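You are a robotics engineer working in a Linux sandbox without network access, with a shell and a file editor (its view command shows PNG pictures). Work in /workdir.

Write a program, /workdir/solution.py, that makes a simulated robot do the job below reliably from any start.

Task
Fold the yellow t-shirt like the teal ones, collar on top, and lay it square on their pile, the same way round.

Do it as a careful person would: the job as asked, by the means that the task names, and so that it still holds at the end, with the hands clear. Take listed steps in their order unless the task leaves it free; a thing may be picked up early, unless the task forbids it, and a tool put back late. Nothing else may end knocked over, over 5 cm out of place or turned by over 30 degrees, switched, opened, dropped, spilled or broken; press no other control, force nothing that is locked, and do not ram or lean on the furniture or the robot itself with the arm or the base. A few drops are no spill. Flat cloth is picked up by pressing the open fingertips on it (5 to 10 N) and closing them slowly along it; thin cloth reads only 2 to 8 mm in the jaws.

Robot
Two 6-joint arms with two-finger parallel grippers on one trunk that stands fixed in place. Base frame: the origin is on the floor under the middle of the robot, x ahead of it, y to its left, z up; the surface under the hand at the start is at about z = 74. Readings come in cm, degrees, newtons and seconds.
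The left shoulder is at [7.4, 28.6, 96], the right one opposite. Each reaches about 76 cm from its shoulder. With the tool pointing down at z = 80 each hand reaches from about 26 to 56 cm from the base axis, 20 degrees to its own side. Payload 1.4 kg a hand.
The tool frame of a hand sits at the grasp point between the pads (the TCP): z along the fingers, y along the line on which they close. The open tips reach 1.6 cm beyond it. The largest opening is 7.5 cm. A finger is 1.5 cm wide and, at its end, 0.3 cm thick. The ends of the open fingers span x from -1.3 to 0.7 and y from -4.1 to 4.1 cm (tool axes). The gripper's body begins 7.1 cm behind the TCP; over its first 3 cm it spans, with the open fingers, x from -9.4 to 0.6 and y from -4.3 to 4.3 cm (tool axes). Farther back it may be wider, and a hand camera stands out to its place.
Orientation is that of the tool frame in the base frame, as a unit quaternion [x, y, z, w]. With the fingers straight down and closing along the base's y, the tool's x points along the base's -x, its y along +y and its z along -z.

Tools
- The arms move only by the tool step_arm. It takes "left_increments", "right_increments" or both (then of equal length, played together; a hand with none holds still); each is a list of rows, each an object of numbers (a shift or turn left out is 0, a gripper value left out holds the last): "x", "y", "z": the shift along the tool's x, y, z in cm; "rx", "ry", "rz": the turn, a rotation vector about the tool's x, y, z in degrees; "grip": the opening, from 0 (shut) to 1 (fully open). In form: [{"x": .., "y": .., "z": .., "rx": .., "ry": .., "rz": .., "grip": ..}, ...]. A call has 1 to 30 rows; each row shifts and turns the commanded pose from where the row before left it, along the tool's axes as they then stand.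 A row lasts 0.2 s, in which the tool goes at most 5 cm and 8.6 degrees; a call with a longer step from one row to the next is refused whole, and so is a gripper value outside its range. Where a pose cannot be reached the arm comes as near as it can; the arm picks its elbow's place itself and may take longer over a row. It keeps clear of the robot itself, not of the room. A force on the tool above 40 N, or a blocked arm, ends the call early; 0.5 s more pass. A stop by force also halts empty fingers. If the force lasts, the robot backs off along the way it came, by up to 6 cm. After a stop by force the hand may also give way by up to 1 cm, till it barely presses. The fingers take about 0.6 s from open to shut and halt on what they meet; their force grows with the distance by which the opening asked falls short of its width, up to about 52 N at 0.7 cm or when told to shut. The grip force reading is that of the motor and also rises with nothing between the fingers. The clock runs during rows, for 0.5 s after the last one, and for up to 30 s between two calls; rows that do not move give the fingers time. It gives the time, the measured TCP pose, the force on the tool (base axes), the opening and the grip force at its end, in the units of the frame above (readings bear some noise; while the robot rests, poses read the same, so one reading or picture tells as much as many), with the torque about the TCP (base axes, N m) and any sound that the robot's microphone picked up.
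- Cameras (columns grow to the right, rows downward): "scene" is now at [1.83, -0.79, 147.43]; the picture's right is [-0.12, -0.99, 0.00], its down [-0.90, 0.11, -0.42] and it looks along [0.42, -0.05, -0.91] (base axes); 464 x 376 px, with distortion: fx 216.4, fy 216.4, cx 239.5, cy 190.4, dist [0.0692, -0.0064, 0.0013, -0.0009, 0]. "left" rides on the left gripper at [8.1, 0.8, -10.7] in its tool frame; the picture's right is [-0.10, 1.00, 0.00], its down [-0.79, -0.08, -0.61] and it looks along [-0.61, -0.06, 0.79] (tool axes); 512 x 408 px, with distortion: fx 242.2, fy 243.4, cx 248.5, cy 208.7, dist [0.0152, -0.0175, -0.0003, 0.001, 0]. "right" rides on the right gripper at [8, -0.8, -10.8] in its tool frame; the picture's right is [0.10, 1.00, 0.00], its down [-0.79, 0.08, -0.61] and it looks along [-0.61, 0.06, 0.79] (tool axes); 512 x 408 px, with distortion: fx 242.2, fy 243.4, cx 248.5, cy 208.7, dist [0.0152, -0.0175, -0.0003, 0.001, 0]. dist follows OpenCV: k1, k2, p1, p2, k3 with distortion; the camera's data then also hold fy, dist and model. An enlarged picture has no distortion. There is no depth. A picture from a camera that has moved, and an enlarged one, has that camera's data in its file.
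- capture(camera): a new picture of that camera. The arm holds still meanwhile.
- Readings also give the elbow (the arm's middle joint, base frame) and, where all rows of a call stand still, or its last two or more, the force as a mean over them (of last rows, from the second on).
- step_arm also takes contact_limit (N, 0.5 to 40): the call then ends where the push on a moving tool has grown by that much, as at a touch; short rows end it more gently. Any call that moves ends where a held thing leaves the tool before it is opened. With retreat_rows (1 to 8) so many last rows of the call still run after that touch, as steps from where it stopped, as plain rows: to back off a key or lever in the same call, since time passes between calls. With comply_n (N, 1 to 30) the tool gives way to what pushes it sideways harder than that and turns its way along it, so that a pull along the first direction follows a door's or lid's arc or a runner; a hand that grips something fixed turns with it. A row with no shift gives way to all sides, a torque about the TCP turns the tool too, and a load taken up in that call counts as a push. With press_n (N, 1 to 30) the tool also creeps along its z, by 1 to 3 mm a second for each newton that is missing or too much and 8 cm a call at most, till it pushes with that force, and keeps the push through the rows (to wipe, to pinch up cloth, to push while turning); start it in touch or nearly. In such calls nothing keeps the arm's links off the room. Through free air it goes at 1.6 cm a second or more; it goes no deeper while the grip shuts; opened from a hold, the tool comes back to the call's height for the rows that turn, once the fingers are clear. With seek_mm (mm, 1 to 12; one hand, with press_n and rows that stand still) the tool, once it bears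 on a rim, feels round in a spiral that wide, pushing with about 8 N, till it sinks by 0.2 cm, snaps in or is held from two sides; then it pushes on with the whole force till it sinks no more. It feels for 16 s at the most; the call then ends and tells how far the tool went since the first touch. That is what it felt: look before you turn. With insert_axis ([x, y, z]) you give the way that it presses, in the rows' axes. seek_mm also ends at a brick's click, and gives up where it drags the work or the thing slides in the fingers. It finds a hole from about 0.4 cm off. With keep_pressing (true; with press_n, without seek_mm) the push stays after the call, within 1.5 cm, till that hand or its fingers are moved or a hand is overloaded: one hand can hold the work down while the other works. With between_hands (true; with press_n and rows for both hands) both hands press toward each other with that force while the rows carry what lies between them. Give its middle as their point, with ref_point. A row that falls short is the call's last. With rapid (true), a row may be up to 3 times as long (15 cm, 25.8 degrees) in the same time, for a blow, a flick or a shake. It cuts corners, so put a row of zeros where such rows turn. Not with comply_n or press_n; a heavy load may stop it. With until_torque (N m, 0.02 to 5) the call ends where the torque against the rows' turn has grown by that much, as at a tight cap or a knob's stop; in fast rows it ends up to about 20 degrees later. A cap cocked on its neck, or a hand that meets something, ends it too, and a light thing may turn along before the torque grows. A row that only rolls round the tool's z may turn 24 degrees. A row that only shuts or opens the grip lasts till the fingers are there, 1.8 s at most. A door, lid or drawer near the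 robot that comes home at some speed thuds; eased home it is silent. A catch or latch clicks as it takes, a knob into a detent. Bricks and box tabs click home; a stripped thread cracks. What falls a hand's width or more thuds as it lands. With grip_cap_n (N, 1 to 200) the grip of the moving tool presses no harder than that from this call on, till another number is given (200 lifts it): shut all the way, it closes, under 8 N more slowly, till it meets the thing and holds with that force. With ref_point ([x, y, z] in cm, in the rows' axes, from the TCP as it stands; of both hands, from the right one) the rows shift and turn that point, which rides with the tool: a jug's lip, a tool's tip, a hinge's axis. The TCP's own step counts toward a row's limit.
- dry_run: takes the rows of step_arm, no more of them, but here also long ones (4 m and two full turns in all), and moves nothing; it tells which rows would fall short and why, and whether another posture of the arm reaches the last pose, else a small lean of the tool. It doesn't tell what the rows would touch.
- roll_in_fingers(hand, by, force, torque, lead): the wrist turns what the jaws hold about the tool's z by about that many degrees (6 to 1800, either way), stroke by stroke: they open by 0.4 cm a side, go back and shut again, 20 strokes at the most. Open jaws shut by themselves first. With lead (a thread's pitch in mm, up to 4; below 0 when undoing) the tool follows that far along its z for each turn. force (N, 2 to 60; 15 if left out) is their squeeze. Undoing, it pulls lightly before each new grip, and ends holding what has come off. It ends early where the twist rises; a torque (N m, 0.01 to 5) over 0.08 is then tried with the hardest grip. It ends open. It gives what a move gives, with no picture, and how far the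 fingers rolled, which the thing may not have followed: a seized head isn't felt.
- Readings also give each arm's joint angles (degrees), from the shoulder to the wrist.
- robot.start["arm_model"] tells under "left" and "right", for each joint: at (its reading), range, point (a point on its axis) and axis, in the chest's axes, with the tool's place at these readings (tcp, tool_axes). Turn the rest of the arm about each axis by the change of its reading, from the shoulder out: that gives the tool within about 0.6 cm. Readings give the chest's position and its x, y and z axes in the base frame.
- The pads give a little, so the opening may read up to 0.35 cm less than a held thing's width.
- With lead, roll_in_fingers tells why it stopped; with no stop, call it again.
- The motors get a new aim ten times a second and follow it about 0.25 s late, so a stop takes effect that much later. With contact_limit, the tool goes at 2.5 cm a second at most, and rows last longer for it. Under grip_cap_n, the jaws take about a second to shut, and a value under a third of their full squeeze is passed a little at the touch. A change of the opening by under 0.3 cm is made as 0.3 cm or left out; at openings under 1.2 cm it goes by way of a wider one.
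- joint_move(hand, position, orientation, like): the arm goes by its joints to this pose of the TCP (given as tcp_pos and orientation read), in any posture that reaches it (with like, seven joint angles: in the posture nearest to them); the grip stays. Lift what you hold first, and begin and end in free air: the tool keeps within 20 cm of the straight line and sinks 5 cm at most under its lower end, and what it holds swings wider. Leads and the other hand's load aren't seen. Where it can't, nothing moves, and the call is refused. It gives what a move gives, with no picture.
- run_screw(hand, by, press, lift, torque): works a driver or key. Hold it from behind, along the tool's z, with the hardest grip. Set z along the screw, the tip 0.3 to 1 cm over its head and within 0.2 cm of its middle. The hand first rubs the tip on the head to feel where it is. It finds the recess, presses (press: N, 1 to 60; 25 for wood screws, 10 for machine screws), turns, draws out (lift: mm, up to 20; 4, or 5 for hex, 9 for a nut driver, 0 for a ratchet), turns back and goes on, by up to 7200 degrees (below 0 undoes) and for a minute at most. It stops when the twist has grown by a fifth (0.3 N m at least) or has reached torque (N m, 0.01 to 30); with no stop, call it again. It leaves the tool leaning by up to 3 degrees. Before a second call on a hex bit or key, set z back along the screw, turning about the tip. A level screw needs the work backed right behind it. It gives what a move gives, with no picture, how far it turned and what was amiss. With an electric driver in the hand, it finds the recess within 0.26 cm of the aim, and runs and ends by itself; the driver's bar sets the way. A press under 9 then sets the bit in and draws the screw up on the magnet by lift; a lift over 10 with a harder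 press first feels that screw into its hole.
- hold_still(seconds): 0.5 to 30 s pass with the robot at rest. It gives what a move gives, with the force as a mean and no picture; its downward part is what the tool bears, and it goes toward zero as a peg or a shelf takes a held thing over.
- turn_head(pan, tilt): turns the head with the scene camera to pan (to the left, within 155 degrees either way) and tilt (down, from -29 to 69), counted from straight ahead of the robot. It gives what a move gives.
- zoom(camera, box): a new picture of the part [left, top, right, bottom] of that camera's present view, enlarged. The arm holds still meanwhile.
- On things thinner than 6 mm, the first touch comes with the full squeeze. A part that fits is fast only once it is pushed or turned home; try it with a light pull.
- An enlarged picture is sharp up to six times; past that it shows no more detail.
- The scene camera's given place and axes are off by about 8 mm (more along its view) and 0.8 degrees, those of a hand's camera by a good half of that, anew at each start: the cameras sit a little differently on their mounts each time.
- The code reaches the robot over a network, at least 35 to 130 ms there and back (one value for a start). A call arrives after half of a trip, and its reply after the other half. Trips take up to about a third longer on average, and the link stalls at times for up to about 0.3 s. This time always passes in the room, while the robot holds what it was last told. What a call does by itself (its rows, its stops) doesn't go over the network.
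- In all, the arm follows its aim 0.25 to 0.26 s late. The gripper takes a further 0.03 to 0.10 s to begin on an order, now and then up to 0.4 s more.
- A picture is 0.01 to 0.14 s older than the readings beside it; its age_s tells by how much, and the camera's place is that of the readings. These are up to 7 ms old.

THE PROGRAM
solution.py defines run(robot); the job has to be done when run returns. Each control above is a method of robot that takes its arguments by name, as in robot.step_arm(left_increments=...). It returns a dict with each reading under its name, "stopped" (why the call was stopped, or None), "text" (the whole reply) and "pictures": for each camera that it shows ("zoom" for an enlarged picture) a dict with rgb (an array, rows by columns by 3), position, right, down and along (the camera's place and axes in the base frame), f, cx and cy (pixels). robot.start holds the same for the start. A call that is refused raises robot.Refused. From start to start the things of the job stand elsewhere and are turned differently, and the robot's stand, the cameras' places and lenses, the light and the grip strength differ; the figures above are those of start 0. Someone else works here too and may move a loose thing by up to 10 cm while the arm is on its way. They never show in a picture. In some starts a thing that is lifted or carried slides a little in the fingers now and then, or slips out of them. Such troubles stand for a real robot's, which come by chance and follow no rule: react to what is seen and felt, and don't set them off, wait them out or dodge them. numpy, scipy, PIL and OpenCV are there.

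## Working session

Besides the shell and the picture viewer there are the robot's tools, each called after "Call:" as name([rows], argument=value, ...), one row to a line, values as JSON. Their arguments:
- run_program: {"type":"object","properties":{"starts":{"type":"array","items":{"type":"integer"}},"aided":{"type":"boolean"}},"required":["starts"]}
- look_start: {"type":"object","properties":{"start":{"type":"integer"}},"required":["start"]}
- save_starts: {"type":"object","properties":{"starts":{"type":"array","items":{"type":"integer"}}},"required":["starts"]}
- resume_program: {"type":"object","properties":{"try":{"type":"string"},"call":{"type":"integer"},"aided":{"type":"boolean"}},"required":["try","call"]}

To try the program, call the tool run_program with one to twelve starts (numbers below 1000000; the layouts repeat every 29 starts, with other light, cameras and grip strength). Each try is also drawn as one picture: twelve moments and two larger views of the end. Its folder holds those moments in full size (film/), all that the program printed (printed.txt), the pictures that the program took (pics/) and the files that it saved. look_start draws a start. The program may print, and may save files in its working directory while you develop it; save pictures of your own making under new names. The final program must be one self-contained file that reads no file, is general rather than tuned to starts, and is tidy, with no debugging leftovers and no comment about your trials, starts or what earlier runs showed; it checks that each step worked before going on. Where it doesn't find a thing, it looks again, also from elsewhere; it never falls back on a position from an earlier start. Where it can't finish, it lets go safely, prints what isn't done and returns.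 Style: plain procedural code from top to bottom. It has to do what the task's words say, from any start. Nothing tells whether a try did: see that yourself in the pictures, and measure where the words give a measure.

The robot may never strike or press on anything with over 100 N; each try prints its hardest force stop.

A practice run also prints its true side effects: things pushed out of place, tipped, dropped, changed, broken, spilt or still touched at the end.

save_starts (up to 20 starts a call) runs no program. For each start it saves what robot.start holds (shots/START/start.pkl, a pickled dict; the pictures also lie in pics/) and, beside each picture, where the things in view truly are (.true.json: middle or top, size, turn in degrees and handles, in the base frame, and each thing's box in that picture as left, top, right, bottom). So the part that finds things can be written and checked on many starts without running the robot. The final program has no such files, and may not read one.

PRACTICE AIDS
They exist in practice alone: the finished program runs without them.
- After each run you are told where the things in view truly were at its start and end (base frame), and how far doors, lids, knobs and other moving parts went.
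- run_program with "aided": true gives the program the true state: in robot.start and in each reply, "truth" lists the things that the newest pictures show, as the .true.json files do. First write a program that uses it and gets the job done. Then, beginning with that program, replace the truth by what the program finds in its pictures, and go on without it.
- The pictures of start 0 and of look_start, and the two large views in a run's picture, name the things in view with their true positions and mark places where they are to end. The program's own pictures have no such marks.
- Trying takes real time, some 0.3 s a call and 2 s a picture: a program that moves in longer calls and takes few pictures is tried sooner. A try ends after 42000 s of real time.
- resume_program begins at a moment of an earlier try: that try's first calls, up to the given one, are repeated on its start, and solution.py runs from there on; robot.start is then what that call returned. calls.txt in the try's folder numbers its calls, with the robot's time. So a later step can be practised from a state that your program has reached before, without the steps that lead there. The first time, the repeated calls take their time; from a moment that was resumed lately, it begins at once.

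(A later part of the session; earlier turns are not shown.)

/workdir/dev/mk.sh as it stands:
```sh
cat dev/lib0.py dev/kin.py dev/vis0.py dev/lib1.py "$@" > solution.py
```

View /workdir/pics/a.png

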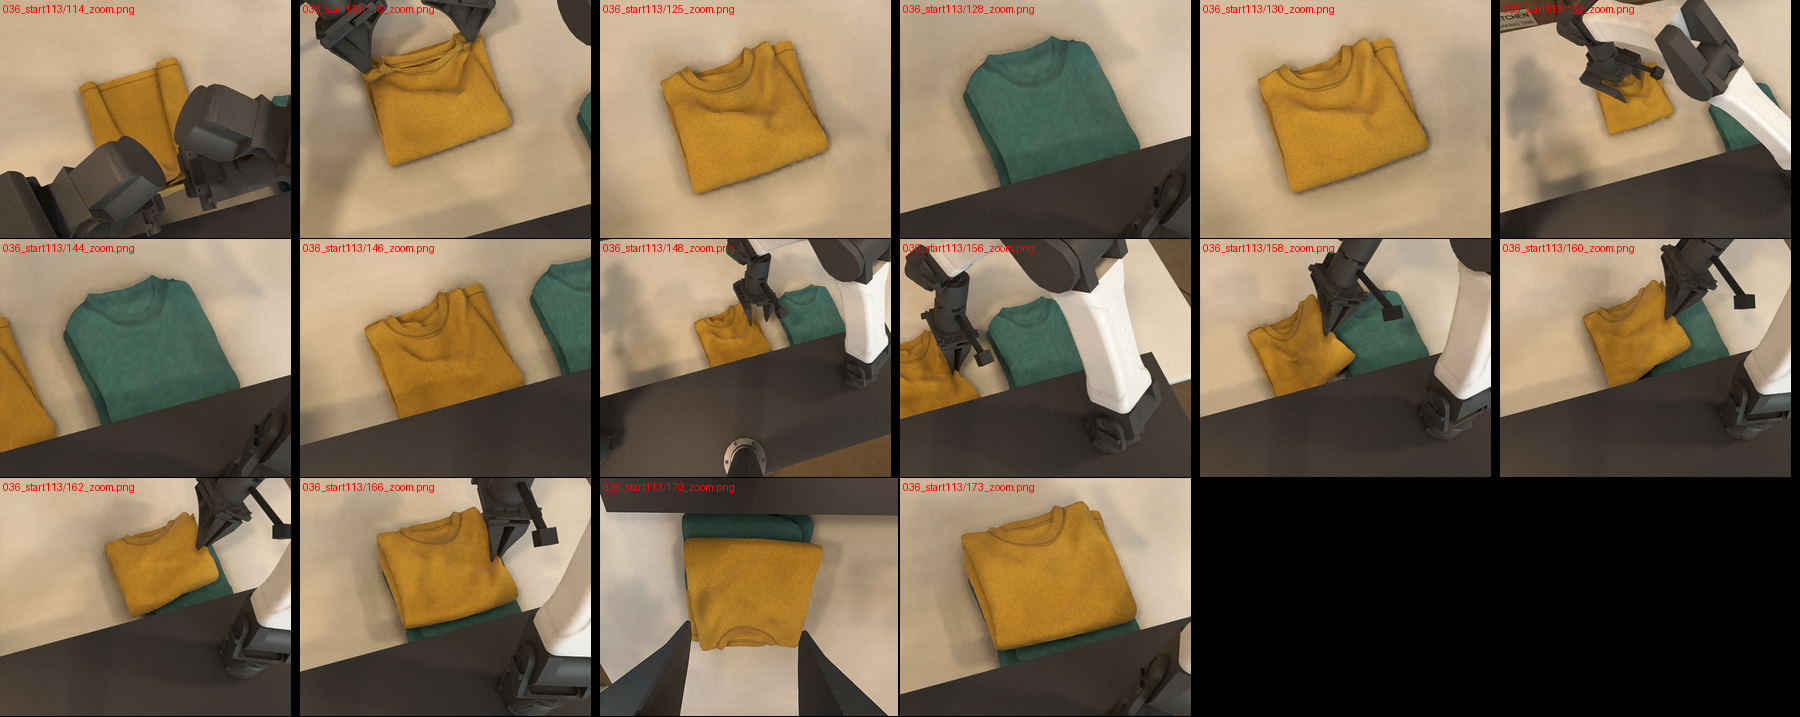

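```bash
cd /workdir; ls; wc -l src/*; cat mk.sh; cat src/a_base.py src/dbg.py src/b_move.py
```

```text
__pycache__
dev
mk.sh
old
pics
runs
shots
solution.py
src
start0
summ.py
v.sh
  108 src/a_base.py
   90 src/b_move.py
  258 src/c_see.py
   91 src/d_hand.py
   37 src/dbg.py
  313 src/e_steps.py
  897 total
# sh mk.sh [state file to resume from]
cd /workdir; cat src/a_base.py src/dbg.py src/b_move.py src/c_see.py src/d_hand.py src/e_steps.py > solution.py
[ -n "$1" ] && echo "RESUME = '$(base64 -w0 $1)'" >> solution.py
python3 -m py_compile solution.py
"""Fold the yellow t-shirt and lay it, collar up, on the pile of teal ones."""
import cv2
import numpy as np
from scipy import ndimage, optimize
from scipy.spatial.transform import Rotation

HANDS = ("left", "right")
SIDE = {"left": 1, "right": -1}
SHOULDER = {hand: np.array([6.0, 30 * SIDE[hand], 96]) for hand in HANDS}
UP = np.array([0.0, 0.0, 1.0])
TABLE = 74.0
TIP = np.array([-0.3, 0.0, 1.6])  # middle of the fingertips, in the tool frame
FULL_OPENING = 7.5
CELL = 0.2
MAP_X, MAP_Y = np.meshgrid(np.arange(8, 92, CELL), np.arange(-85, 60, CELL), indexing="ij")

# Left halves of two outlines as (u toward the collar, v to the left): a spread shirt from
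# the middle of its hem, and a folded one from its centre.
SPREAD = np.array([(0, 15.1), (23.3, 15.1), (21.9, 18.7), (30.1, 23.8), (36.4, 12.6), (38.2, 9), (40.2, 5), (38.7, 2)])
FOLDED = np.array([(-9.7, 3), (-9.2, 7.7), (-8.0, 8.6), (6.3, 8.6), (8.2, 6.8), (9.3, 4.5), (8.8, 2)])
SLEEVE_SPAN, FOLDED_WIDTH, FOLDED_LENGTH, PILE_HEIGHT = 46.6, 18.0, 19.9, 4.0
CLEAR_SPOTS = (30, -55), (30, -14), (40, -45)  # where the right hand may wait while the head looks at the pile

state = {}


class Trouble(Exception):
    """A step did not go as planned."""


# ---------------------------------------------------------------- geometry
# A pose is (fingertip position, tool axes); a frame is (origin, heading).


def unit(heading):
    return np.array([np.cos(np.radians(heading)), np.sin(np.radians(heading)), 0.0])


def heading_of(vector):
    return np.degrees(np.arctan2(vector[1], vector[0]))


def turn(vector):
    return Rotation.from_rotvec(np.radians(vector)).as_matrix()


def turn_between(a, b):
    return np.degrees(Rotation.from_matrix(a.T @ b).as_rotvec())


def blend(a, b, t):
    return a @ turn(turn_between(a, b) * t)


def leaning(lean, toward):
    return turn(lean * unit(toward - 90))


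def tool(yaw, lean=0, toward=0):
    """Tool axes: fingers down, turned by yaw, then pointed by lean toward a heading."""
    return leaning(lean, toward) @ turn(yaw * UP) @ np.diag([-1.0, 1.0, -1.0])


def place(frame, u, v, height=0.0):
    """The point u along and v to the left in a frame, so high over the table."""
    origin, heading = frame
    return np.array([origin[0], origin[1], TABLE + height]) + u * unit(heading) + v * unit(heading + 90)


def local(frame, points):
    origin, heading = frame
    return (np.asarray(points)[..., :2] - origin[:2]) @ np.array([unit(heading)[:2], unit(heading + 90)[:2]]).T


def joints(hand, pose):
    """The arm's joint angles at a pose, and the length by which it could stretch further."""
    tip, axes = pose
    side = SIDE[hand]
    wrist = tip - axes @ (TIP + [4.41, 0, 16.64]) - SHOULDER[hand]
    azimuth = heading_of(wrist)
    out, across, fingers = unit(azimuth), unit(azimuth + 90), axes[:, 2]
    link = fingers - across * (fingers @ across)
    link /= np.linalg.norm(link)
    ahead, above = (wrist - 7.39 * link) @ out - 2, (wrist - 7.39 * link)[2]
    span, upper, fore = np.hypot(ahead, above), 26.4, 25.22
    a = np.degrees(np.arccos(np.clip((upper**2 + span**2 - fore**2) / (2 * upper * span), -1, 1)))
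    b = np.degrees(np.arccos(np.clip((fore**2 + span**2 - upper**2) / (2 * fore * span), -1, 1)))
    shoulder, elbow = 90 - heading_of((ahead, above)) - a, 13.75 + a + b
    pitch = 180 - heading_of((-link[2], link @ out)) - shoulder - elbow
    swing = 90 + side * np.degrees(np.arcsin(fingers @ across))
    front = np.cross(link, across)
    roll = side * heading_of((-axes[:, 0] @ front, axes[:, 0] @ np.cross(fingers, front)))
    return np.array([-side * azimuth, shoulder, elbow, pitch, swing, roll]), upper + fore - span


def in_reach(hand, pose):
    angles, slack = joints(hand, pose)
    return slack > 1.0 and angles[2] < 170 and abs(angles[3]) < 85 and abs(angles[4] - 90) < 84


def within_reach(hand, tip, axes):
    """The pose, with its fingers pointed away from the shoulder and rolled as far as it takes to reach it."""
    outward = heading_of(tip - SHOULDER[hand])
    poses = ((tip, leaning(lean, outward) @ axes) for lean in range(60))
    tip, axes = next((pose for pose in poses if in_reach(hand, pose)), (tip, axes))
    roll = joints(hand, (tip, axes))[0][5]
    return tip, axes @ turn(SIDE[hand] * (roll - np.clip(roll, -115, 115)) * UP)


import time, pickle, sys, traceback  #DBG
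np.set_printoptions(suppress=True)
T0 = time.time()
def note(*a):
    with open('log.txt', 'a') as f: print(*a, file=f)
def keep(name, **k):
    state['n'] = state.get('n', 0) + 1
    pickle.dump(k, open('k%02d_%s.pkl' % (state['n'], name), 'wb'))
def log(part):
    r = state['reading']; tag = sys._getframe(2).f_code.co_name
    for h, path in part.items():
        p, R = measured(h)
        note('%5.0f %5.1f' % (time.time() - T0, r['clock']), tag, h[0], p.round(2), 'err', (p - path[-1][0]).round(2), '%.1fdeg' % np.linalg.norm(turn_between(R, path[-1][1])), 'F', r[h + '_wrist_force'], 'gap', r[h + '_finger_gap'], r[h + '_finger_force'], r['stopped'] or '')
    for l in r['text'].split('\n'):
        if not l.startswith(('clock', 'left', 'right', 'chest', 'head')): note('     >', l)
def truth():
    for t in state['reading'].get('truth', []):
        note('   truth', {k: v for k, v in t.items() if k in ('centre', 'top_z', 'own_corners', 'neck', 'yaw', 'size', 'turn')})
def cap(*cs):
    for c in cs: state['robot'].capture(camera=c)
RESUME = None
STOP = 9
def checkpoint(number):
    small = {k: state[k] for k in state if k not in ('robot', 'reading', 'aim', 'scene', 'hidden', 'n')}
    c = state['reading']['clock']
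    note('== step %d at %.1f' % (number, c))
    import zlib
    open('state_%05.1f_%d.z' % (c, number), 'wb').write(zlib.compress(pickle.dumps((number, small))))
def skipped(number):
    if number >= STOP: return True
    if RESUME is None: return False
    import zlib, base64
    first, small = pickle.loads(zlib.decompress(base64.b64decode(RESUME)))
    if number == first: state.update(small)
    return number < first


# ------------------------------------------------------------------ motion


def reading(hand, name):
    return state["reading"][f"{hand}_{name}"]


def measured(hand):
    axes = Rotation.from_quat(reading(hand, "orientation")).as_matrix()
    return np.array(reading(hand, "tcp_pos")) + axes @ TIP, axes


def rows_along(hand, path):
    """Rows for step_arm through (tip, axes) or (tip, axes, opening), from the hand's present aim."""
    rows, (tip, axes) = [], state["aim"][hand]
    for next_tip, next_axes, *opening in path:
        shift = axes.T @ (next_tip - next_axes @ TIP - tip + axes @ TIP)
        row = dict(zip(("x", "y", "z", "rx", "ry", "rz"), map(float, [*shift, *turn_between(axes, next_axes)])))
        if opening:
            row["grip"] = float(opening[0]) / FULL_OPENING
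        rows.append(row)
        tip, axes = next_tip, next_axes
    return rows


def play(paths, leeway=1, **options):
    """Run the hands' paths together; raise Trouble where they are stopped or fall short."""
    for first in range(0, len(next(iter(paths.values()))), 30):
        part = {hand: path[first:first + 30] for hand, path in paths.items()}
        rows = {f"{hand}_increments": rows_along(hand, path) for hand, path in part.items()}
        state["reading"] = state["robot"].step_arm(**rows, **options)
        fault = state["reading"]["stopped"]
        log(part)  #DBG
        for hand, path in part.items():
            (tip, axes), (true_tip, true_axes) = path[-1][:2], measured(hand)
            if "press_n" in options:
                sunk = (true_tip - tip) @ axes[:, 2] + max(0.0, reading(hand, "wrist_force")[2]) / 14
                tip = tip + sunk * axes[:, 2]
            lag = max(np.linalg.norm(tip - true_tip) / 2.5, np.linalg.norm(turn_between(axes, true_axes)) / 5)
            if lag > (2 if "press_n" in options else leeway):
                fault = fault or f"the {hand} hand fell short of its aim"
            if "press_n" not in options and (tip[2] > TABLE + 3.5 or lag > 1):
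                trust = 1.0 if lag > 0.35 else 0.5
                tip, axes = tip + trust * (true_tip - tip), blend(axes, true_axes, trust)
            state["aim"][hand] = tip, axes
        if fault:
            state["aim"].update({hand: measured(hand) for hand in part})
            raise Trouble(fault)


def fractions(count):
    return np.arange(1, count + 1) / count


def line(start, end, count, *opening):
    return [(start[0] + (end[0] - start[0]) * t, blend(start[1], end[1], t), *opening) for t in fractions(count)]


def route(stops, *opening, step=4.6):
    """Straight paths from the present aims through stops, each a pose for every moving hand."""
    paths, last = {hand: [] for hand in stops[0]}, state["aim"]
    for stop in stops:
        stop, count = {hand: within_reach(hand, *pose) for hand, pose in stop.items()}, 1
        for hand, (tip, axes) in stop.items():
            angle = np.linalg.norm(turn_between(last[hand][1], axes))
            count = max(count, int(np.ceil(max(np.linalg.norm(tip - last[hand][0]) / step, angle / 8.3))))
        for hand in stop:
            paths[hand] += line(last[hand], stop[hand], count, *opening)
        last = stop
    return paths


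def shifted(poses, shift):
    return {hand: (pose[0] + shift, pose[1]) for hand, pose in poses.items()}


def aims(hands=HANDS):
    return {hand: state["aim"][hand] for hand in hands}


def park(right=(33, -29)):
    """Lift the hands and take them out of the head camera's view of the work."""
    lifted, aside = {}, {}
    for hand, spot in zip(HANDS, ((33, 33), right)):
        (tip, axes), spot = state["aim"][hand], np.array([*spot, TABLE + 17])
        if np.linalg.norm(tip - spot) > 2:
            lifted[hand], aside[hand] = (tip + max(0.0, TABLE + 11 - tip[2]) * UP, axes), (spot, tool(0))
    if aside:
        play(route([lifted, aside]))
```

```bash
cd /workdir; cat src/c_see.py src/d_hand.py
```

```text
# ------------------------------------------------------------------ vision
# The head camera's pictures are laid out as maps of the table. Each hand camera then
# tells where its fingertips are on that map, which takes out the errors of both.


def project(picture, points):
    rays = np.asarray(points, float) - picture["position"]
    depth = np.maximum(rays @ picture["along"], 1e-3)
    x, y = rays @ picture["right"] / depth, rays @ picture["down"] / depth
    k1, k2, p1, p2, k3 = picture.get("dist", np.zeros(5))
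    r2 = np.minimum(x * x + y * y, 3)
    radial = 1 + r2 * (k1 + r2 * (k2 + r2 * k3))
    x, y = x * radial + 2 * p1 * x * y + p2 * (r2 + 2 * x * x), y * radial + p1 * (r2 + 2 * y * y) + 2 * p2 * x * y
    return np.stack([picture["cx"] + picture["f"] * x, picture["cy"] + picture.get("fy", picture["f"]) * y], -1)


def rays_of(picture, pixels):
    lens = np.array([[picture["f"], 0, picture["cx"]], [0, picture.get("fy", picture["f"]), picture["cy"]], [0, 0, 1]])
    dist = np.array(picture.get("dist", np.zeros(5)))
    flat = cv2.undistortPoints(np.array(pixels, float).reshape(-1, 1, 2), lens, dist).reshape(-1, 2)
    return flat[:, :1] * picture["right"] + flat[:, 1:] * picture["down"] + picture["along"]


def colours(picture):
    """Masks of the yellow and teal cloth and of the pale table, whatever the colour of the light."""
    red, green, blue = np.log(cv2.GaussianBlur(picture["rgb"], (0, 0), 0.8) + 8.0).transpose(2, 0, 1)
    greenness, warmth, bright = green - red, green - blue, red > np.log(100)
    plain = bright & (np.abs(greenness + 0.1) < 0.22) & (warmth < 0.35)
    cast = (np.median(greenness[plain]), np.median(warmth[plain])) if plain.sum() > 2000 else (-0.13, 0.17)
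    greenness, warmth = greenness - cast[0], warmth - cast[1]
    teal = (greenness > 0.27) & (green > np.log(30))
    yellow = (warmth > 0.37) & (warmth + greenness > 0.2) & (red > np.log(45)) & ~teal
    return {"yellow": yellow, "teal": teal, "pale": bright & ~yellow & ~teal}


def on_map(picture, mask, height):
    pixels = project(picture, np.stack([MAP_X, MAP_Y, np.full_like(MAP_X, TABLE + height)], -1)).astype("f4")
    return cv2.remap(mask.astype("f4"), pixels[..., 0], pixels[..., 1], cv2.INTER_LINEAR) > 0.5


def largest(mask):
    labels, count = ndimage.label(ndimage.binary_opening(mask, iterations=2))
    return ndimage.binary_fill_holes(labels == 1 + np.argmax(np.bincount(labels.ravel(), minlength=2)[1:]))


def cells(mask):
    return np.c_[MAP_X[mask], MAP_Y[mask]]


def distance_field(mask):
    outside, inside = (cv2.distanceTransform(m.astype("u1"), cv2.DIST_L2, cv2.DIST_MASK_PRECISE) for m in (~mask, mask))
    return np.where(mask, 0.5 - inside, outside - 0.5).astype(float) * CELL


def sample(grid, points):
    index = [(points[..., 0] - MAP_X[0, 0]) / CELL, (points[..., 1] - MAP_Y[0, 0]) / CELL]
    return ndimage.map_coordinates(grid, index, order=1, mode="nearest")


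def zoom_on(centre, half):
    scene = state["scene"]
    corners = project(scene, [[centre[0] + a, centre[1] + b, TABLE + 1] for a in (-half, half) for b in (-half, half)])
    size = scene["rgb"].shape[1::-1]
    box = [*np.clip(corners.min(0), 0, size), *np.clip(corners.max(0), 0, size)]
    picture = state["robot"].zoom(camera="scene", box=[int(edge) for edge in box])["pictures"]["zoom"]
    return {**picture, "position": picture["position"] + state["head_error"] * UP}


def footprint(picture, colour, heights):
    """Where on the map the picture shows that colour at all of these heights; notes what the robot hides."""
    masks = colours(picture)
    dark = ndimage.binary_opening(~np.any(list(masks.values()), axis=0), iterations=8)
    state["hidden"] = ndimage.binary_dilation(on_map(picture, dark, heights[0]) | on_map(picture, dark, heights[-1]), iterations=4)
    return largest(np.all([on_map(picture, masks[colour], height) for height in heights], axis=0))


def find(colour, heights=(0.4,)):
    """Footprint of the cloth of that colour, from a wide picture and then a close one."""
    for pan in (None, 20, -45, -15):
        if pan is not None:
            state["robot"].turn_head(pan=pan, tilt=65)
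        state["scene"] = state["robot"].capture(camera="scene")["pictures"]["scene"]
        points = cells(footprint(state["scene"], colour, heights))
        if len(points) > 1500:
            low, high = points.min(0), points.max(0)
            return footprint(zoom_on((low + high) / 2, max(high - low) / 2 + 5), colour, heights)
    raise Trouble(f"no {colour} shirt is in view")


def extent(points, axis, low, high):
    """The ends, along one axis, of the points that lie between low and high on the other."""
    band = points[(points[:, 1 - axis] > min(low, high)) & (points[:, 1 - axis] < max(low, high)), axis]
    if len(band) < 20:
        raise Trouble("the cloth is not where its outline should be")
    return np.percentile(band, [0.5, 99.5]) + [-0.15, 0.15]


def edge_near(mask, point, inward):
    """Where the line through a point, followed inward, first meets the shape."""
    points = point + np.arange(-6, 6, 0.05)[:, None] * inward
    inside = sample(mask.astype(float), points) > 0.5
    if inside[0] or not inside.any():
        raise Trouble("the edge of the cloth is not where it should be")
    return points[np.argmax(inside)]


def square_frame(mask, heading):
    """Frame (middle of the near edge, heading), length and width of a roughly oblong shape."""
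    points = cells(mask)
    if len(points) < 1000:
        raise Trouble("the cloth is not in view")
    frame = points.mean(0), heading
    for _ in range(4):
        inside = local(frame, points)
        near, far = extent(inside, 0, -7, 7)
        along = np.linspace(near + 3.5, far - 5, 10)
        edges = np.array([extent(inside, 1, u - 0.5, u + 0.5) for u in along])
        slope, middle = np.polyfit(along, edges.mean(1), 1)
        frame = place(frame, 0, middle), frame[1] + np.degrees(np.arctan(slope))
    return (place(frame, near, 0), frame[1]), far - near, np.median(edges[:, 1] - edges[:, 0])


def outline(half, left=np.inf, right=np.inf):
    """A whole outline from its left half, cut off so far to either side."""
    return np.clip(np.vstack([half, half[::-1] * [1, -1]]), [-np.inf, -right], [np.inf, left])


def fit_outline(mask, corners, headings, origin=None):
    """Lay an outline on a shape that may be partly hidden.

    Gives its frame, the share of the outline that is seen and how far the shape sticks out of it."""
    if mask.sum() < 1500:
        raise Trouble("the cloth is not in view")
    anchor = np.array([35.0, 0.0])
    drawn = np.round((corners + anchor - [MAP_X[0, 0], MAP_Y[0, 0]]) / CELL).astype("i4")
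    shape = cv2.fillPoly(np.zeros(mask.shape, "u1"), [drawn[:, ::-1].copy()], 1) > 0
    field, middle = distance_field(shape), cells(shape).mean(0) - anchor
    rim = cells(mask & ~ndimage.binary_erosion(mask))[::3]
    weight = 1 - 0.8 * sample(state["hidden"].astype(float), rim)

    def beyond(guess):
        return sample(field, local((guess[:2], guess[2]), rim) + anchor) + CELL / 2

    def misfit(guess, scale):
        off = beyond(guess)
        scale = np.where(off > 0, 2 * scale, scale)
        return np.where(off > 0, 1, weight) * off / np.sqrt(1 + (off / scale) ** 2)

    fits = []
    for heading in headings:
        guess = [*(place((cells(mask).mean(0), heading), *-middle) if origin is None else origin)[:2], heading]
        for scale in (4, 1.5, 0.6) if origin is None else (1.5, 0.6):
            fit = optimize.least_squares(misfit, guess, args=(scale,), x_scale=[1, 1, 3], max_nfev=25)
            guess = fit.x
        fits.append(fit)
    best = min(fits, key=lambda fit: fit.cost).x
    frame = place((best, 0), 0, 0), best[2]
    edge = np.array([place(frame, u, v) for u, v in cells(shape & ~ndimage.binary_erosion(shape))[::3] - anchor])
    return frame, np.mean(np.abs(sample(distance_field(mask), edge)) < 1.2), np.percentile(beyond(best), 99)


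def was_moved(picture, colour, mask, height):
    """Whether the picture shows cloth of that colour beside its known footprint."""
    shown = ndimage.binary_opening(on_map(picture, colours(picture)[colour], height), iterations=2)
    beside = distance_field(mask)
    return np.sum(shown & (beside > (3 if colour == "teal" else 1.5)) & (beside < 11.5)) * CELL**2 > 6


def find_pile():
    """Frame of the pile; the right arm moves on while it hides too much of it."""
    for spot in dict.fromkeys([state["clear"], *CLEAR_SPOTS]):
        park(right=spot)
        try:
            mask = find("teal", (1.5, 3.0))
            frame, seen, excess = fit_outline(mask, outline(FOLDED), (-25, 0, 25))
        except Trouble:
            continue
        note("   pile", frame[0].round(1), "%.1f seen %.2f excess %.1f" % (frame[1], seen, excess))  #DBG
        if seen > 0.6 and excess < 2:
            state.update(pile=mask, clear=spot)
            return frame
    raise Trouble("the pile is not in view")


def mount_error(picture, pose, gap):
    """How far a hand camera sits from its given place (tool axes), from where it shows the fingertips."""
    tip, axes = pose
    bright = np.log(cv2.GaussianBlur(picture["rgb"][..., 0].astype("f4"), (0, 0), 0.8) + 10)
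    bright += 0.4 * colours(picture)["yellow"].astype("f4")
    score, kernel, fade = 0, np.ones((7, 7), "u1"), np.exp(-np.arange(41) / 14)[:, None]
    for s in (-1, 1):
        wedge = np.zeros((41, 61), "u1")
        cv2.fillPoly(wedge, [np.array([[30 + s * a, b] for a, b in ((-2, 10), (-5, 22), (-4, 40), (20, 40), (2, 10))])], 1)
        outer, inner = (cv2.dilate(wedge, kernel) - wedge) * fade, (wedge - cv2.erode(wedge, kernel)) * fade
        u, v = project(picture, tip + axes @ [0.9, s * (gap / 2 + 0.15), 0])
        patch = cv2.getRectSubPix(bright, (111, 91), (u, v + 10))
        match = cv2.matchTemplate(patch, (outer / outer.sum() - inner / inner.sum()).astype("f4"), cv2.TM_CCORR)
        score = score + ndimage.maximum_filter(match, 3)
    down, right = np.array(np.unravel_index(np.argmax(cv2.GaussianBlur(score, (0, 0), 1.5)), score.shape)) - 25
    depth = (tip - picture["position"]) @ picture["along"]
    return -axes.T @ (right * np.array(picture["right"]) + down * np.array(picture["down"])) * depth / picture["f"]


def rim_pixels(picture, pose, gap):
    """Pixels of a hand camera's picture where the yellow cloth borders on the table."""
    tip, axes = pose
    masks = colours(picture)
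    labels, _ = ndimage.label(ndimage.binary_opening(masks["yellow"], iterations=2))
    cloth = ndimage.binary_fill_holes((np.bincount(labels.ravel()) > 1500)[labels] & (labels > 0))
    table = ndimage.binary_dilation(ndimage.binary_opening(masks["pale"], iterations=3), iterations=5)
    rim = (cloth & ~ndimage.binary_erosion(cloth, border_value=1) & table).astype("u1")
    finger = np.array([[1.3, -0.4, 0.3], [1.3, 0.7, 0.3], [-0.7, -0.4, 0.3], [-4.7, -0.4, -6.6], [0.3, -0.5, -6.6], [0.3, 4, -6.6], [-4.7, 4, -6.6]])
    for s in (-1, 1):
        corners = project(picture, tip + (finger + [0, gap / 2, 0]) * [1, s, 1] @ axes.T)
        cv2.fillConvexPoly(rim, cv2.convexHull(corners.astype("i4")), 0)
    rim[int(project(picture, tip - 6.1 * axes[:, 2])[1]):] = 0
    return np.argwhere(rim)[::3, ::-1]


def locate_hand(hand, mask, height):
    """Update the offset between a hand's readings and the map, by laying its camera's view on the map."""
    picture = dict(state["robot"].capture(camera=hand)["pictures"][hand])
    (tip, axes), gap = measured(hand), reading(hand, "finger_gap")
    state["mounts"][hand].append(mount_error(picture, (tip, axes), gap))
    picture["position"] = picture["position"] + axes @ np.median(state["mounts"][hand], axis=0)
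    pixels = rim_pixels(picture, (tip, axes), gap)
    if len(pixels) < 30:
        return
    field = distance_field(mask)

    def hits(error, rays):
        tilt = turn(error[3:])
        eye, rays = tip + error[:3] + tilt @ (picture["position"] - tip), rays @ tilt.T
        return eye + rays * (TABLE + height - eye[2]) / np.minimum(rays[:, 2:], -0.05)

    rays = rays_of(picture, pixels)
    reach = np.linalg.norm((hits(np.zeros(6), rays) - tip)[:, :2], axis=1)
    rays, noise = rays[reach < 28], 0.15 + 0.015 * reach[reach < 28]
    if len(rays) < 30:
        return
    expected, spread = np.r_[state["offset"][hand], 0, 0, 0], np.array([1.2, 1.2, 0.4, 2.5, 2.5, 3])

    def misfit(error, scale):
        off = sample(field, hits(error, rays)) / noise / scale
        return np.r_[0.5 * scale * np.sign(off) * np.sqrt(np.log1p(off**2)), (error - expected) / spread * max(1, scale / 2)]

    error = expected
    for scale in (8, 3, 1.5):
        error = optimize.least_squares(misfit, error, args=(scale,), x_scale=spread, max_nfev=20).x
    share = np.mean(np.abs(sample(field, hits(error, rays))) < 2 * noise)
    note("   locate", hand, error.round(2), "share %.2f" % share, len(rays), state["mounts"][hand][-1].round(2))  #DBG
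    keep("loc", picture=picture, tip=tip, axes=axes, gap=gap, mask=mask, height=height, error=error, expected=expected, hand=hand)  #DBG
    if share > 0.7 and np.abs((error - expected) / spread).max() < 3.2:
        state["offset"][hand] = np.array([error[0], error[1], 0.0])



# ---------------------------------------------------------- handling cloth


def on_readings(poses):
    """Poses on the map as the hands have to read them."""
    return {hand: within_reach(hand, tip - state["offset"][hand], axes) for hand, (tip, axes) in poses.items()}


def tip_on_map(hand):
    return measured(hand)[0] + state["offset"][hand]


def press_on(mask, spots, opening, force, height=0.4):
    """Hover over spots on the cloth, see that it still lies there, and press the fingertips on it."""
    play(route([on_readings(shifted(spots, rise * UP)) for rise in (8, 4.5)], opening))
    if was_moved(zoom_on(cells(mask).mean(0), 30), "yellow", mask, height):
        raise Trouble("the shirt was moved")
    for hand in spots:
        locate_hand(hand, mask, height)
    down = on_readings({hand: (tip + (0.3 + abs(axes[2, 0])) * UP, axes) for hand, (tip, axes) in spots.items()})
    play(route([shifted(down, 2 * UP), down], step=1.5))
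    for _ in range(3):
        before = {hand: measured(hand)[0][2] for hand in spots}
        play({hand: [pose] * 3 for hand, pose in aims(spots).items()}, press_n=force)
        if all(reading(hand, "wrist_force")[2] > 0.6 * force or before[hand] - measured(hand)[0][2] < 0.1 for hand in spots):
            cap(*spots)  #DBG
            return
    raise Trouble("the fingertips did not meet the cloth")


def slide(hands, frame, goal, force=2.5):
    """Take the cloth under the fingertips along the table from one frame to another.

    Fingers that come toward the shoulder tip that way, so that the soft wrist does not trail."""
    def pose(hand, t):
        tip, axes = state["aim"][hand]
        pivot, rotation = frame[0] - state["offset"][hand], turn((goal[1] - frame[1]) * t * UP)
        moved = pivot + (goal[0] - frame[0]) * t + rotation @ (tip - pivot) + 0.25 * UP
        inward = np.linalg.norm(tip - SHOULDER[hand]) - np.linalg.norm(moved - SHOULDER[hand])
        return within_reach(hand, moved, rotation @ axes @ turn([0, np.clip(1.8 * inward, 0, 16), 0]))

    travel = max(np.linalg.norm(pose(hand, 1)[0] - pose(hand, 0)[0]) for hand in hands)
    steps = fractions(int(max(abs(goal[1] - frame[1]) / 6.5, travel / 1.2)) + 2) * (1 + 0.3 / max(travel, 3))
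    play({hand: [pose(hand, t) for t in steps] for hand in hands}, press_n=force)
    cap(*hands)  #DBG
    play(route([{hand: (tip + [0, SIDE[hand], 4.5], axes) for hand, (tip, axes) in aims(hands).items()}], step=3))


def pinch(mask, grips, opening, bite, **options):
    """Pinch up the cloth; each grip is a point on its edge, the way inward and the tool's axes."""
    spots = {hand: (edge + inward * (bite - opening / 2), axes) for hand, (edge, inward, axes) in grips.items()}
    press_on(mask, spots, opening, 7, **options)
    gaps = [*(opening + (1 - opening) * fractions(int((opening - 1) / 0.7))), 0.0]
    play({hand: [(tip + grips[hand][1] * (opening - gap) / 2, axes, gap) for gap in gaps]
          for hand, (tip, axes) in aims(grips).items()}, press_n=7)
    cap(*grips)  #DBG
    check_hold(grips)


def check_hold(hands):
    for hand in hands:
        if reading(hand, "finger_gap") < 0.08:
            raise Trouble(f"the {hand} hand holds no cloth")


def carry(paths):
    """Run paths with cloth in the fingers, and see that it is still there."""
    play(paths, leeway=3)
    check_hold(paths)


def stroke_off(poses, onward, opening, sweep):
    """Open the fingers and stroke the held edge flat; sweep lists how far onward and up they go."""
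    play({hand: [(*within_reach(hand, tip + ahead * onward + rise * UP, axes), opening) for ahead, rise in sweep]
          for hand, (tip, axes) in poses.items()})


def clear_of_pile(frame, points, margin, most):
    """The frame, moved to the left until these points of it keep their distance from the pile."""
    field = distance_field(state["pile"])
    for shift in np.arange(0, most + 0.1, 0.5):
        moved = frame[0] + [0, shift, 0], frame[1]
        if sample(field, np.array([place(moved, u, v) for u, v in points])).min() > margin:
            break
    return moved


def ahead_of_robot(x):
    return np.array([x, 0, TABLE]) + np.mean(list(state["offset"].values()), axis=0)
```

```bash
cd /workdir; cat src/e_steps.py
```

```text
# -------------------------------------------------------------- side folds


def square_up(mask, frame, corners):
    """Slide the shirt to the middle, hem toward the robot; tells whether it had to be moved."""
    def goal():
        return clear_of_pile((ahead_of_robot(44), 0.0), corners - [20, 0], 5.5, 4)

    centre = place(frame, 20, 0)
    shift = goal()[0] - centre
    if abs(shift[0]) + abs(frame[1]) / 3 < 3 and abs(shift[1]) < 2.5:
        return False
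    u, spots = 20 + 8 * shift[0] / max(np.linalg.norm(shift), 3), {}
    for hand in HANDS:
        v, yaw = min(12 * SIDE[hand], corners[:, 1].max() - 2.5), frame[1] - 15 * SIDE[hand]
        spots[hand] = place(frame, u, v, 0.2), tool(yaw, 15, yaw)
    press_on(mask, spots, 3.0, 6)
    slide(HANDS, (centre, frame[1]), goal())
    return True


def take_sleeve_across(hand, mask, frame):
    """Take a cuff across the back, which folds that whole side over with it.

    The cuff rises toward the hem, which lifts the hem's corner, and then pulls that corner over."""
    side, inside = SIDE[hand], local(frame, cells(mask)) * [1, SIDE[hand]]

    def pose(u, v, height, yaw, lean, toward):
        return place(frame, u, side * v, height), tool(frame[1] + side * yaw, lean, frame[1] + side * toward)

    other, own = extent(inside, 1, 26, 30)
    second = other > -11.5
    fold = FOLDED_WIDTH / 2 + second * 0.6 * (other + FOLDED_WIDTH / 2)
    flare = second * np.clip(other - extent(inside, 1, 1, 5)[0] + 0.3, -1, 1)
    point, axes = pose(28, 22.5, 0.2, 32, 6, 32) if own > 21 else pose(27, own, 0.2, 5, 6, 5)
    inward = -side * axes[:, 1]
    edge = edge_near(mask, point, inward)
    pinch(mask, {hand: (edge, inward, axes)}, 3.2, 2.3)

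    u, v = local(frame, edge + 2.3 * inward) * [1, side]
    goal = on_readings({hand: pose(u + 0.8 + 0.6 * flare, 2 * fold + 2.0 - v, 2.8 if second else 2.0, 20, 32, -8)})
    (start, first), (end, last), path = state["aim"][hand], goal[hand], []
    for t in fractions(14):
        across, arch = 0.35 * t + 0.65 * (1 - np.cos(np.pi * t)) / 2, 0.41 * np.linalg.norm(end - start)
        tip = start + (end - start) * [across, across, t**3] + arch * np.sin(np.pi * t) * UP
        tip += np.interp(t, [0, 0.15, 0.45, 0.78, 1], [0, -1.5, -2.2, 0.3, 0]) * unit(frame[1])
        path.append(within_reach(hand, tip, blend(first, last, t)))
    carry({hand: path})
    truth()  #DBG
    stroke_off(goal, unit(frame[1] - 90 * side), 2.3, ((0, 0), (0.3, 0), (1.1, -0.3), (2.2, -0.5), (3.2, -0.4), (3.8, 1), (3.8, 4), (3, 7)))


def fold_side(hand):
    mask, half = find("yellow"), FOLDED_WIDTH / 2
    before, after = (outline(SPREAD, *[half] * (HANDS.index(hand) + done)) for done in (0, 1))
    frame, seen, excess = fit_outline(mask, after, (-15, 15))
    note("   after seen %.2f excess %.1f" % (seen, excess)); truth()  #DBG
    if seen > 0.45 and excess < 2.5:
        note("   widths", [extent(local(frame, cells(mask)), 1, u - 1, u + 1).round(1) for u in (3, 12, 20, 34)])  #DBG
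        return True
    frame, seen, excess = fit_outline(mask, before, range(-90, 91, 45))
    if seen < 0.5 or excess > 4:
        raise Trouble("the shirt does not lie flat")
    frame = fit_outline(mask, outline(SPREAD), [frame[1]], frame[0])[0]
    note("   before", frame[0].round(1), "%.1f seen %.2f excess %.1f" % (frame[1], seen, excess))  #DBG
    if not square_up(mask, frame, before):
        take_sleeve_across(hand, mask, frame)
    park()
    return False


# --------------------------------------------------------------- cross fold


def turn_round(mask):
    """Turn the strip a quarter turn further toward collar first; tells whether it had to be moved."""
    half = FOLDED_WIDTH / 2
    frame, seen, excess = fit_outline(mask, outline(SPREAD, half, half), state["heading"] + np.array([-40, 0, 40]))
    note("   strip", frame[0].round(1), "%.1f seen %.2f excess %.1f" % (frame[1], seen, excess)); truth()  #DBG
    if seen < 0.4 or excess > 6:
        raise Trouble("the folded sides have come undone")
    centre, heading = place(frame, 19.5, 0), frame[1]
    first = heading > -58
    goal = clear_of_pile((ahead_of_robot(44), -90.0) if first else (ahead_of_robot(46), -180.0), [(0, 0)], 24, 7)
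    if abs(heading + 180) < 12 and np.linalg.norm(goal[0] - centre) < 4:
        return False
    v, yaws = (5.7, (0, 90)) if first else (-5.7, (90, 180))
    spots = {hand: (place((centre, heading), -7.5 * SIDE[hand], v * SIDE[hand], 0.2), tool(yaw, 15, yaw))
             for hand, yaw in zip(HANDS, max(heading, -180) + np.array(yaws))}
    press_on(mask, spots, 1.5, 5, height=0.5)
    state["heading"] = (heading + goal[1]) / 2
    slide(HANDS, (centre, heading), goal)
    return True


def lay_collar_on_hem(mask):
    """Take the strip by its shoulders, draw it toward the robot and lay the collar on the hem."""
    frame, length, width = square_frame(mask, 0)
    note("   half", frame[0].round(1), "%.1f length %.1f width %.1f" % (frame[1], length, width)); truth()  #DBG
    heading, inside, grips = frame[1], local(frame, cells(mask)), {}

    def axes(hand, lean, apart):
        # The closer the fingertips, the further the wrists lean away from each other.
        yaw, apart = heading - 90 * SIDE[hand], apart - (state["offset"]["left"] - state["offset"]["right"])[1]
        return leaning(lean, heading + 180) @ tool(yaw, np.interp(apart, [10, 14], [31, 20.5]), yaw)

    def stop(u, v, height, lean):
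        apart = across["left"] - across["right"]
        return on_readings({hand: (place(frame, u, v + across[hand], height), axes(hand, lean, apart)) for hand in HANDS})

    shoulders = extent(inside, 1, 3, 6)
    span = max(np.ptp(shoulders) - 3.9, 12)
    for hand in HANDS:
        v = shoulders.mean() + span / 2 * SIDE[hand]
        u = extent(inside, 0, v, v + 0.8 * SIDE[hand])[0]
        grips[hand] = place(frame, u, v, 0.2), unit(heading), axes(hand, -7, span)
    pinch(mask, grips, 4.4, 3.3, height=0.5)
    across = {hand: local(frame, tip_on_map(hand))[1] + 0.8 * SIDE[hand] for hand in HANDS}
    back = (ahead_of_robot(20.5) - frame[0])[0]
    carry(route([stop(3, 0, 4, 0), stop(0, 0, 12, -8), stop(back, 0, 15.5, -20)], step=3))

    lying = local(frame, cells(footprint(zoom_on(place(frame, 15, 0), 20), "yellow", [0.6])))
    hem = extent(lying, 0, -6, 6)[1]
    aside = np.clip(extent(lying, 1, hem - 5, hem - 1.5).mean() - shoulders.mean() + 0.5, -2.5, 2.5)
    note("   hem %.1f aside %.1f" % (hem, aside), extent(lying, 1, hem - 5, hem - 1.5), shoulders); truth(); cap(*HANDS)  #DBG
    end = stop(hem - 1.6, aside, 2.6, 32)
    carry(route([stop(hem - 18.4, aside / 2, 16.9, 0), stop(hem - 4.1, aside, 4.7, 24), end], step=3.5))
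    zoom_on(place(frame, 12, 0), 16); cap(*HANDS)  #DBG
    stroke_off(end, unit(heading), 2.5, ((0.1, 0), (0.3, 0), (1, -0.1), (2, -0.3), (3, -0.3), (3.5, 1.2), (3.5, 4), (2.5, 7)))


def fold_in_half():
    mask = find("yellow")
    if max(cv2.minAreaRect(cells(mask).astype("f4"))[1]) < FOLDED_LENGTH + 4:
        return True
    if not turn_round(mask):
        lay_collar_on_hem(mask)
    park()
    return False


# ------------------------------------------------------------ onto the pile

# Where the hand halts to look: how far to the left of the pile's middle and how high, the
# height of the shirt's trailing edge there, and the twist for each degree that this is turned.
HALTS = (12, 8.5, 1.2, 1.3), (4, 10.5, 2.0, 1.0), (-2.7, 11, 4.5, 1.2)


def find_packet(floor):
    """Footprint and frame of the folded shirt, whose outline is learnt when it is first seen."""
    mask = find("yellow", (floor + 0.5, floor + 1.5))
    if "packet" not in state:
        frame, length, width = square_frame(mask, 0)
        note("   packet length %.1f width %.1f" % (length, width))  #DBG
        rim = cv2.convexHull(local(frame, cells(mask)).astype("f4"))[:, 0]
        state.update(packet=rim - [length / 2, 0], heading=frame[1])
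    frame, seen, excess = fit_outline(mask, state["packet"], state["heading"] + np.array([-15, 15]))
    note("   packet", frame[0].round(1), "%.1f seen %.2f excess %.1f" % (frame[1], seen, excess)); truth()  #DBG
    if seen < 0.4 or excess > 3.5:
        raise Trouble("the folded shirt has lost its shape")
    state["heading"] = frame[1]
    return mask, frame


def line_up(mask, frame, target):
    """Slide the folded shirt to the left of the pile, in line with it; tells whether it had to be moved."""
    u, v = local(target, frame[0])
    slack = 1 + 0.7 * state["slides"]
    if abs(u) < 1.3 * slack and 23 < v < 28 and abs(frame[1] - target[1]) < 6 * slack:
        return False
    goal = place(target, 0, 25), target[1]
    yaw = heading_of(goal[0] - SHOULDER["right"]) + frame[1] - goal[1]
    lean = np.interp(frame[0][0], [24, 32, 44, 60], [-18, 0, 0, 25])
    press_on(mask, {"right": (place(frame, -0.3, 0, 0.9), tool(yaw, lean, yaw))}, FULL_OPENING, 4, height=1.0)
    state["heading"] = (frame[1] + goal[1]) / 2
    slide(["right"], frame, goal, 6 if state["slides"] else 3)
    state["slides"] += 1
    return True


def trailing_edge(picture, target, height):
    """How far to the left of the pile's middle the drawn shirt's left edge lies, and its turn."""
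    points = local(target, cells(footprint(picture, "yellow", [height])))
    left = extent(points, 1, -12, 12)[1]
    near, far = extent(points, 0, left - 7, left)
    along = np.linspace(near + 2.5, far - 4, 10)
    slope, middle = np.polyfit(along, [extent(points, 1, u - 0.5, u + 0.5)[1] for u in along], 1)
    note("   trailing v %.1f turn %.1f near %.1f far %.1f" % (middle, np.degrees(np.arctan(slope)), near, far)); truth()  #DBG
    return middle, np.degrees(np.arctan(slope))


def draw_onto_pile(mask, frame, floor):
    """Draw the folded shirt by the middle of its right edge up onto the pile; a twist of the hand steers it."""
    target, twist = state["target"], 0.0
    pitch = np.clip(2 * (target[0][0] - 35), -15, 20)
    along = 0.9 + 0.03 * pitch

    def axes(heading, lean):
        return leaning(lean, heading + 90) @ tool(heading, pitch, heading)

    def stop(u, v, height, lean):
        tip = place(target, u, v, height) - state["offset"]["right"]
        poses = [(tip, axes(target[1] + twist, angle)) for angle in range(lean, -40, -1)]
        return {"right": next((pose for pose in poses if in_reach("right", pose)), poses[-1])}

    inward = unit(frame[1] + 90)
    edge = edge_near(mask, place(frame, along, -FOLDED_WIDTH / 2, floor + 0.2), inward)
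    pinch(mask, {"right": (edge, inward, axes(frame[1], 12))}, 4.6, 3.6, height=floor + 1)
    if not floor and was_moved(zoom_on(target[0], 22), "teal", state["pile"], 2.5):
        raise Trouble("the pile was moved")

    u, v = local(target, tip_on_map("right"))
    stops, state["drawn"] = [stop(u, v - 2, floor + 3, 25)], True
    for v, height, edge_height, gain in [halt for halt in HALTS if halt[0] < v + 3]:
        carry(route([*stops, stop(along, v, height, 30)], step=2.3))
        picture, stops = zoom_on(place(target, 0, 8), 22), []
        left, skew = trailing_edge(picture, target, edge_height)
        twist = np.clip(twist - gain * skew, -30, 30)

    before, after = (extent(local(target, cells(pile)), 1, -8, 6)[0] for pile in (state["pile"], footprint(picture, "teal", (1.5, 3.0)) | state["pile"]))
    dragged = 0.6 * min(before - after, 2.5)
    v -= 2.5 + np.clip(left - FOLDED_WIDTH / 2 + dragged, -2, 3)
    note("   twist %.1f dragged %.1f v %.1f" % (twist, before - after, v)); cap("right")  #DBG
    end = stop(along, v, PILE_HEIGHT + 2.3, 0)
    carry(route([stop(along, v + 1.6, 10, 22), end], step=1.5))
    zoom_on(target[0], 18); cap("right"); truth()  #DBG
    stroke_off(end, unit(target[1] + twist - 90), 4.6, ((0.8, 0), (1.8, 0), (2.3, 0.1), (2.8, 0.6), (3.2, 2), (3.2, 5), (2, 8)))
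    play(route([{'right': within_reach('right', place(target, -5, 0, 23), tool(0))}], 7.5)); state['robot'].zoom(camera='right', box=[70, 0, 430, 290])  #DBG
    state["target"] = place(target, 0, -dragged), target[1]


def lay_on_pile():
    if state["drawn"]:
        park(right=state["clear"])
        mask, frame = find_packet(PILE_HEIGHT)
        (u, v), skew = local(state["target"], frame[0]), frame[1] - state["target"][1]
        note("   laid %.1f %.1f %.1f" % (u, v, skew), square_frame(mask, frame[1])[1:])  #DBG
        if v < 2:
            if max(abs(u), abs(v)) > 2.5 or abs(skew) > 12:
                raise Trouble("the shirt does not lie square on the pile")
            return True
        if v < 13:
            draw_onto_pile(mask, frame, PILE_HEIGHT)
            return False
    pile = find_pile()
    # A pile that reaches under the robot's chest leaves no room for the shirt's near edge.
    room = np.interp(pile[0][0] - ahead_of_robot(0)[0], [26.5, 28.5], [0.7, 0])
    state.update(target=(place(pile, room, 0), pile[1]), drawn=False)
    park(right=CLEAR_SPOTS[0])
    mask, frame = find_packet(0)
    if not line_up(mask, frame, state["target"]):
        draw_onto_pile(mask, frame, 0)
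    return False


# --------------------------------------------------------------------- job


def look_round():
    """Find the pile and the shirt, and set the map's scale by the span of the sleeves."""
    find_pile()
    park()
    mask = find("yellow")
    frame, seen, _ = fit_outline(mask, outline(SPREAD), range(-90, 91, 45))
    shortfall = SLEEVE_SPAN / np.ptp(extent(local(frame, cells(mask)), 1, 29, 31)) - 1
    note("   shortfall %.3f seen %.2f" % (shortfall, seen))  #DBG
    if seen > 0.6 and abs(shortfall) < 0.06:
        state["head_error"] = shortfall * (state["scene"]["position"][2] - TABLE)
    return True


def let_go():
    """Open the fingers and take the hands away."""
    for _ in range(3):
        state["reading"] = state["robot"].hold_still(seconds=0.5)
        state["aim"] = {hand: measured(hand) for hand in HANDS}
        try:
            play(route([shifted(aims(), 0.8 * UP)], 3.5, step=0.3))
            park()
            return
        except (Trouble, state["robot"].Refused) as trouble:
            print(f"While letting go: {trouble}")


# Each step looks first. It returns True if it sees its work done, and else does the next part of it.
STEPS = (
    ("finding the shirts", look_round),
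    ("folding the left side", fold_side, "left"),
    ("folding the right side", fold_side, "right"),
    ("folding it in half", fold_in_half),
    ("laying it on the pile", lay_on_pile),
)


def run(robot):
    state.update(robot=robot, heading=0.0, head_error=0.0, clear=CLEAR_SPOTS[0], slides=0, drawn=False)
    state.update(mounts={hand: [] for hand in HANDS}, offset={hand: np.zeros(3) for hand in HANDS})
    state["reading"] = robot.turn_head(pan=-15, tilt=65)
    state["aim"] = {hand: measured(hand) for hand in HANDS}
    for number, (name, step, *arguments) in enumerate(STEPS):
        if skipped(number): continue  #DBG
        for _ in range(8):
            try:
                checkpoint(number)  #DBG
                if step(*arguments):
                    break
            except (Trouble, robot.Refused) as trouble:
                print(f"While {name}: {trouble}")
                note("TROUBLE", name, trouble); cap("scene", *HANDS)  #DBG
                let_go()
        else:
            print("Not done:", ", ".join(name for name, *_ in STEPS[number:]))
            return
```

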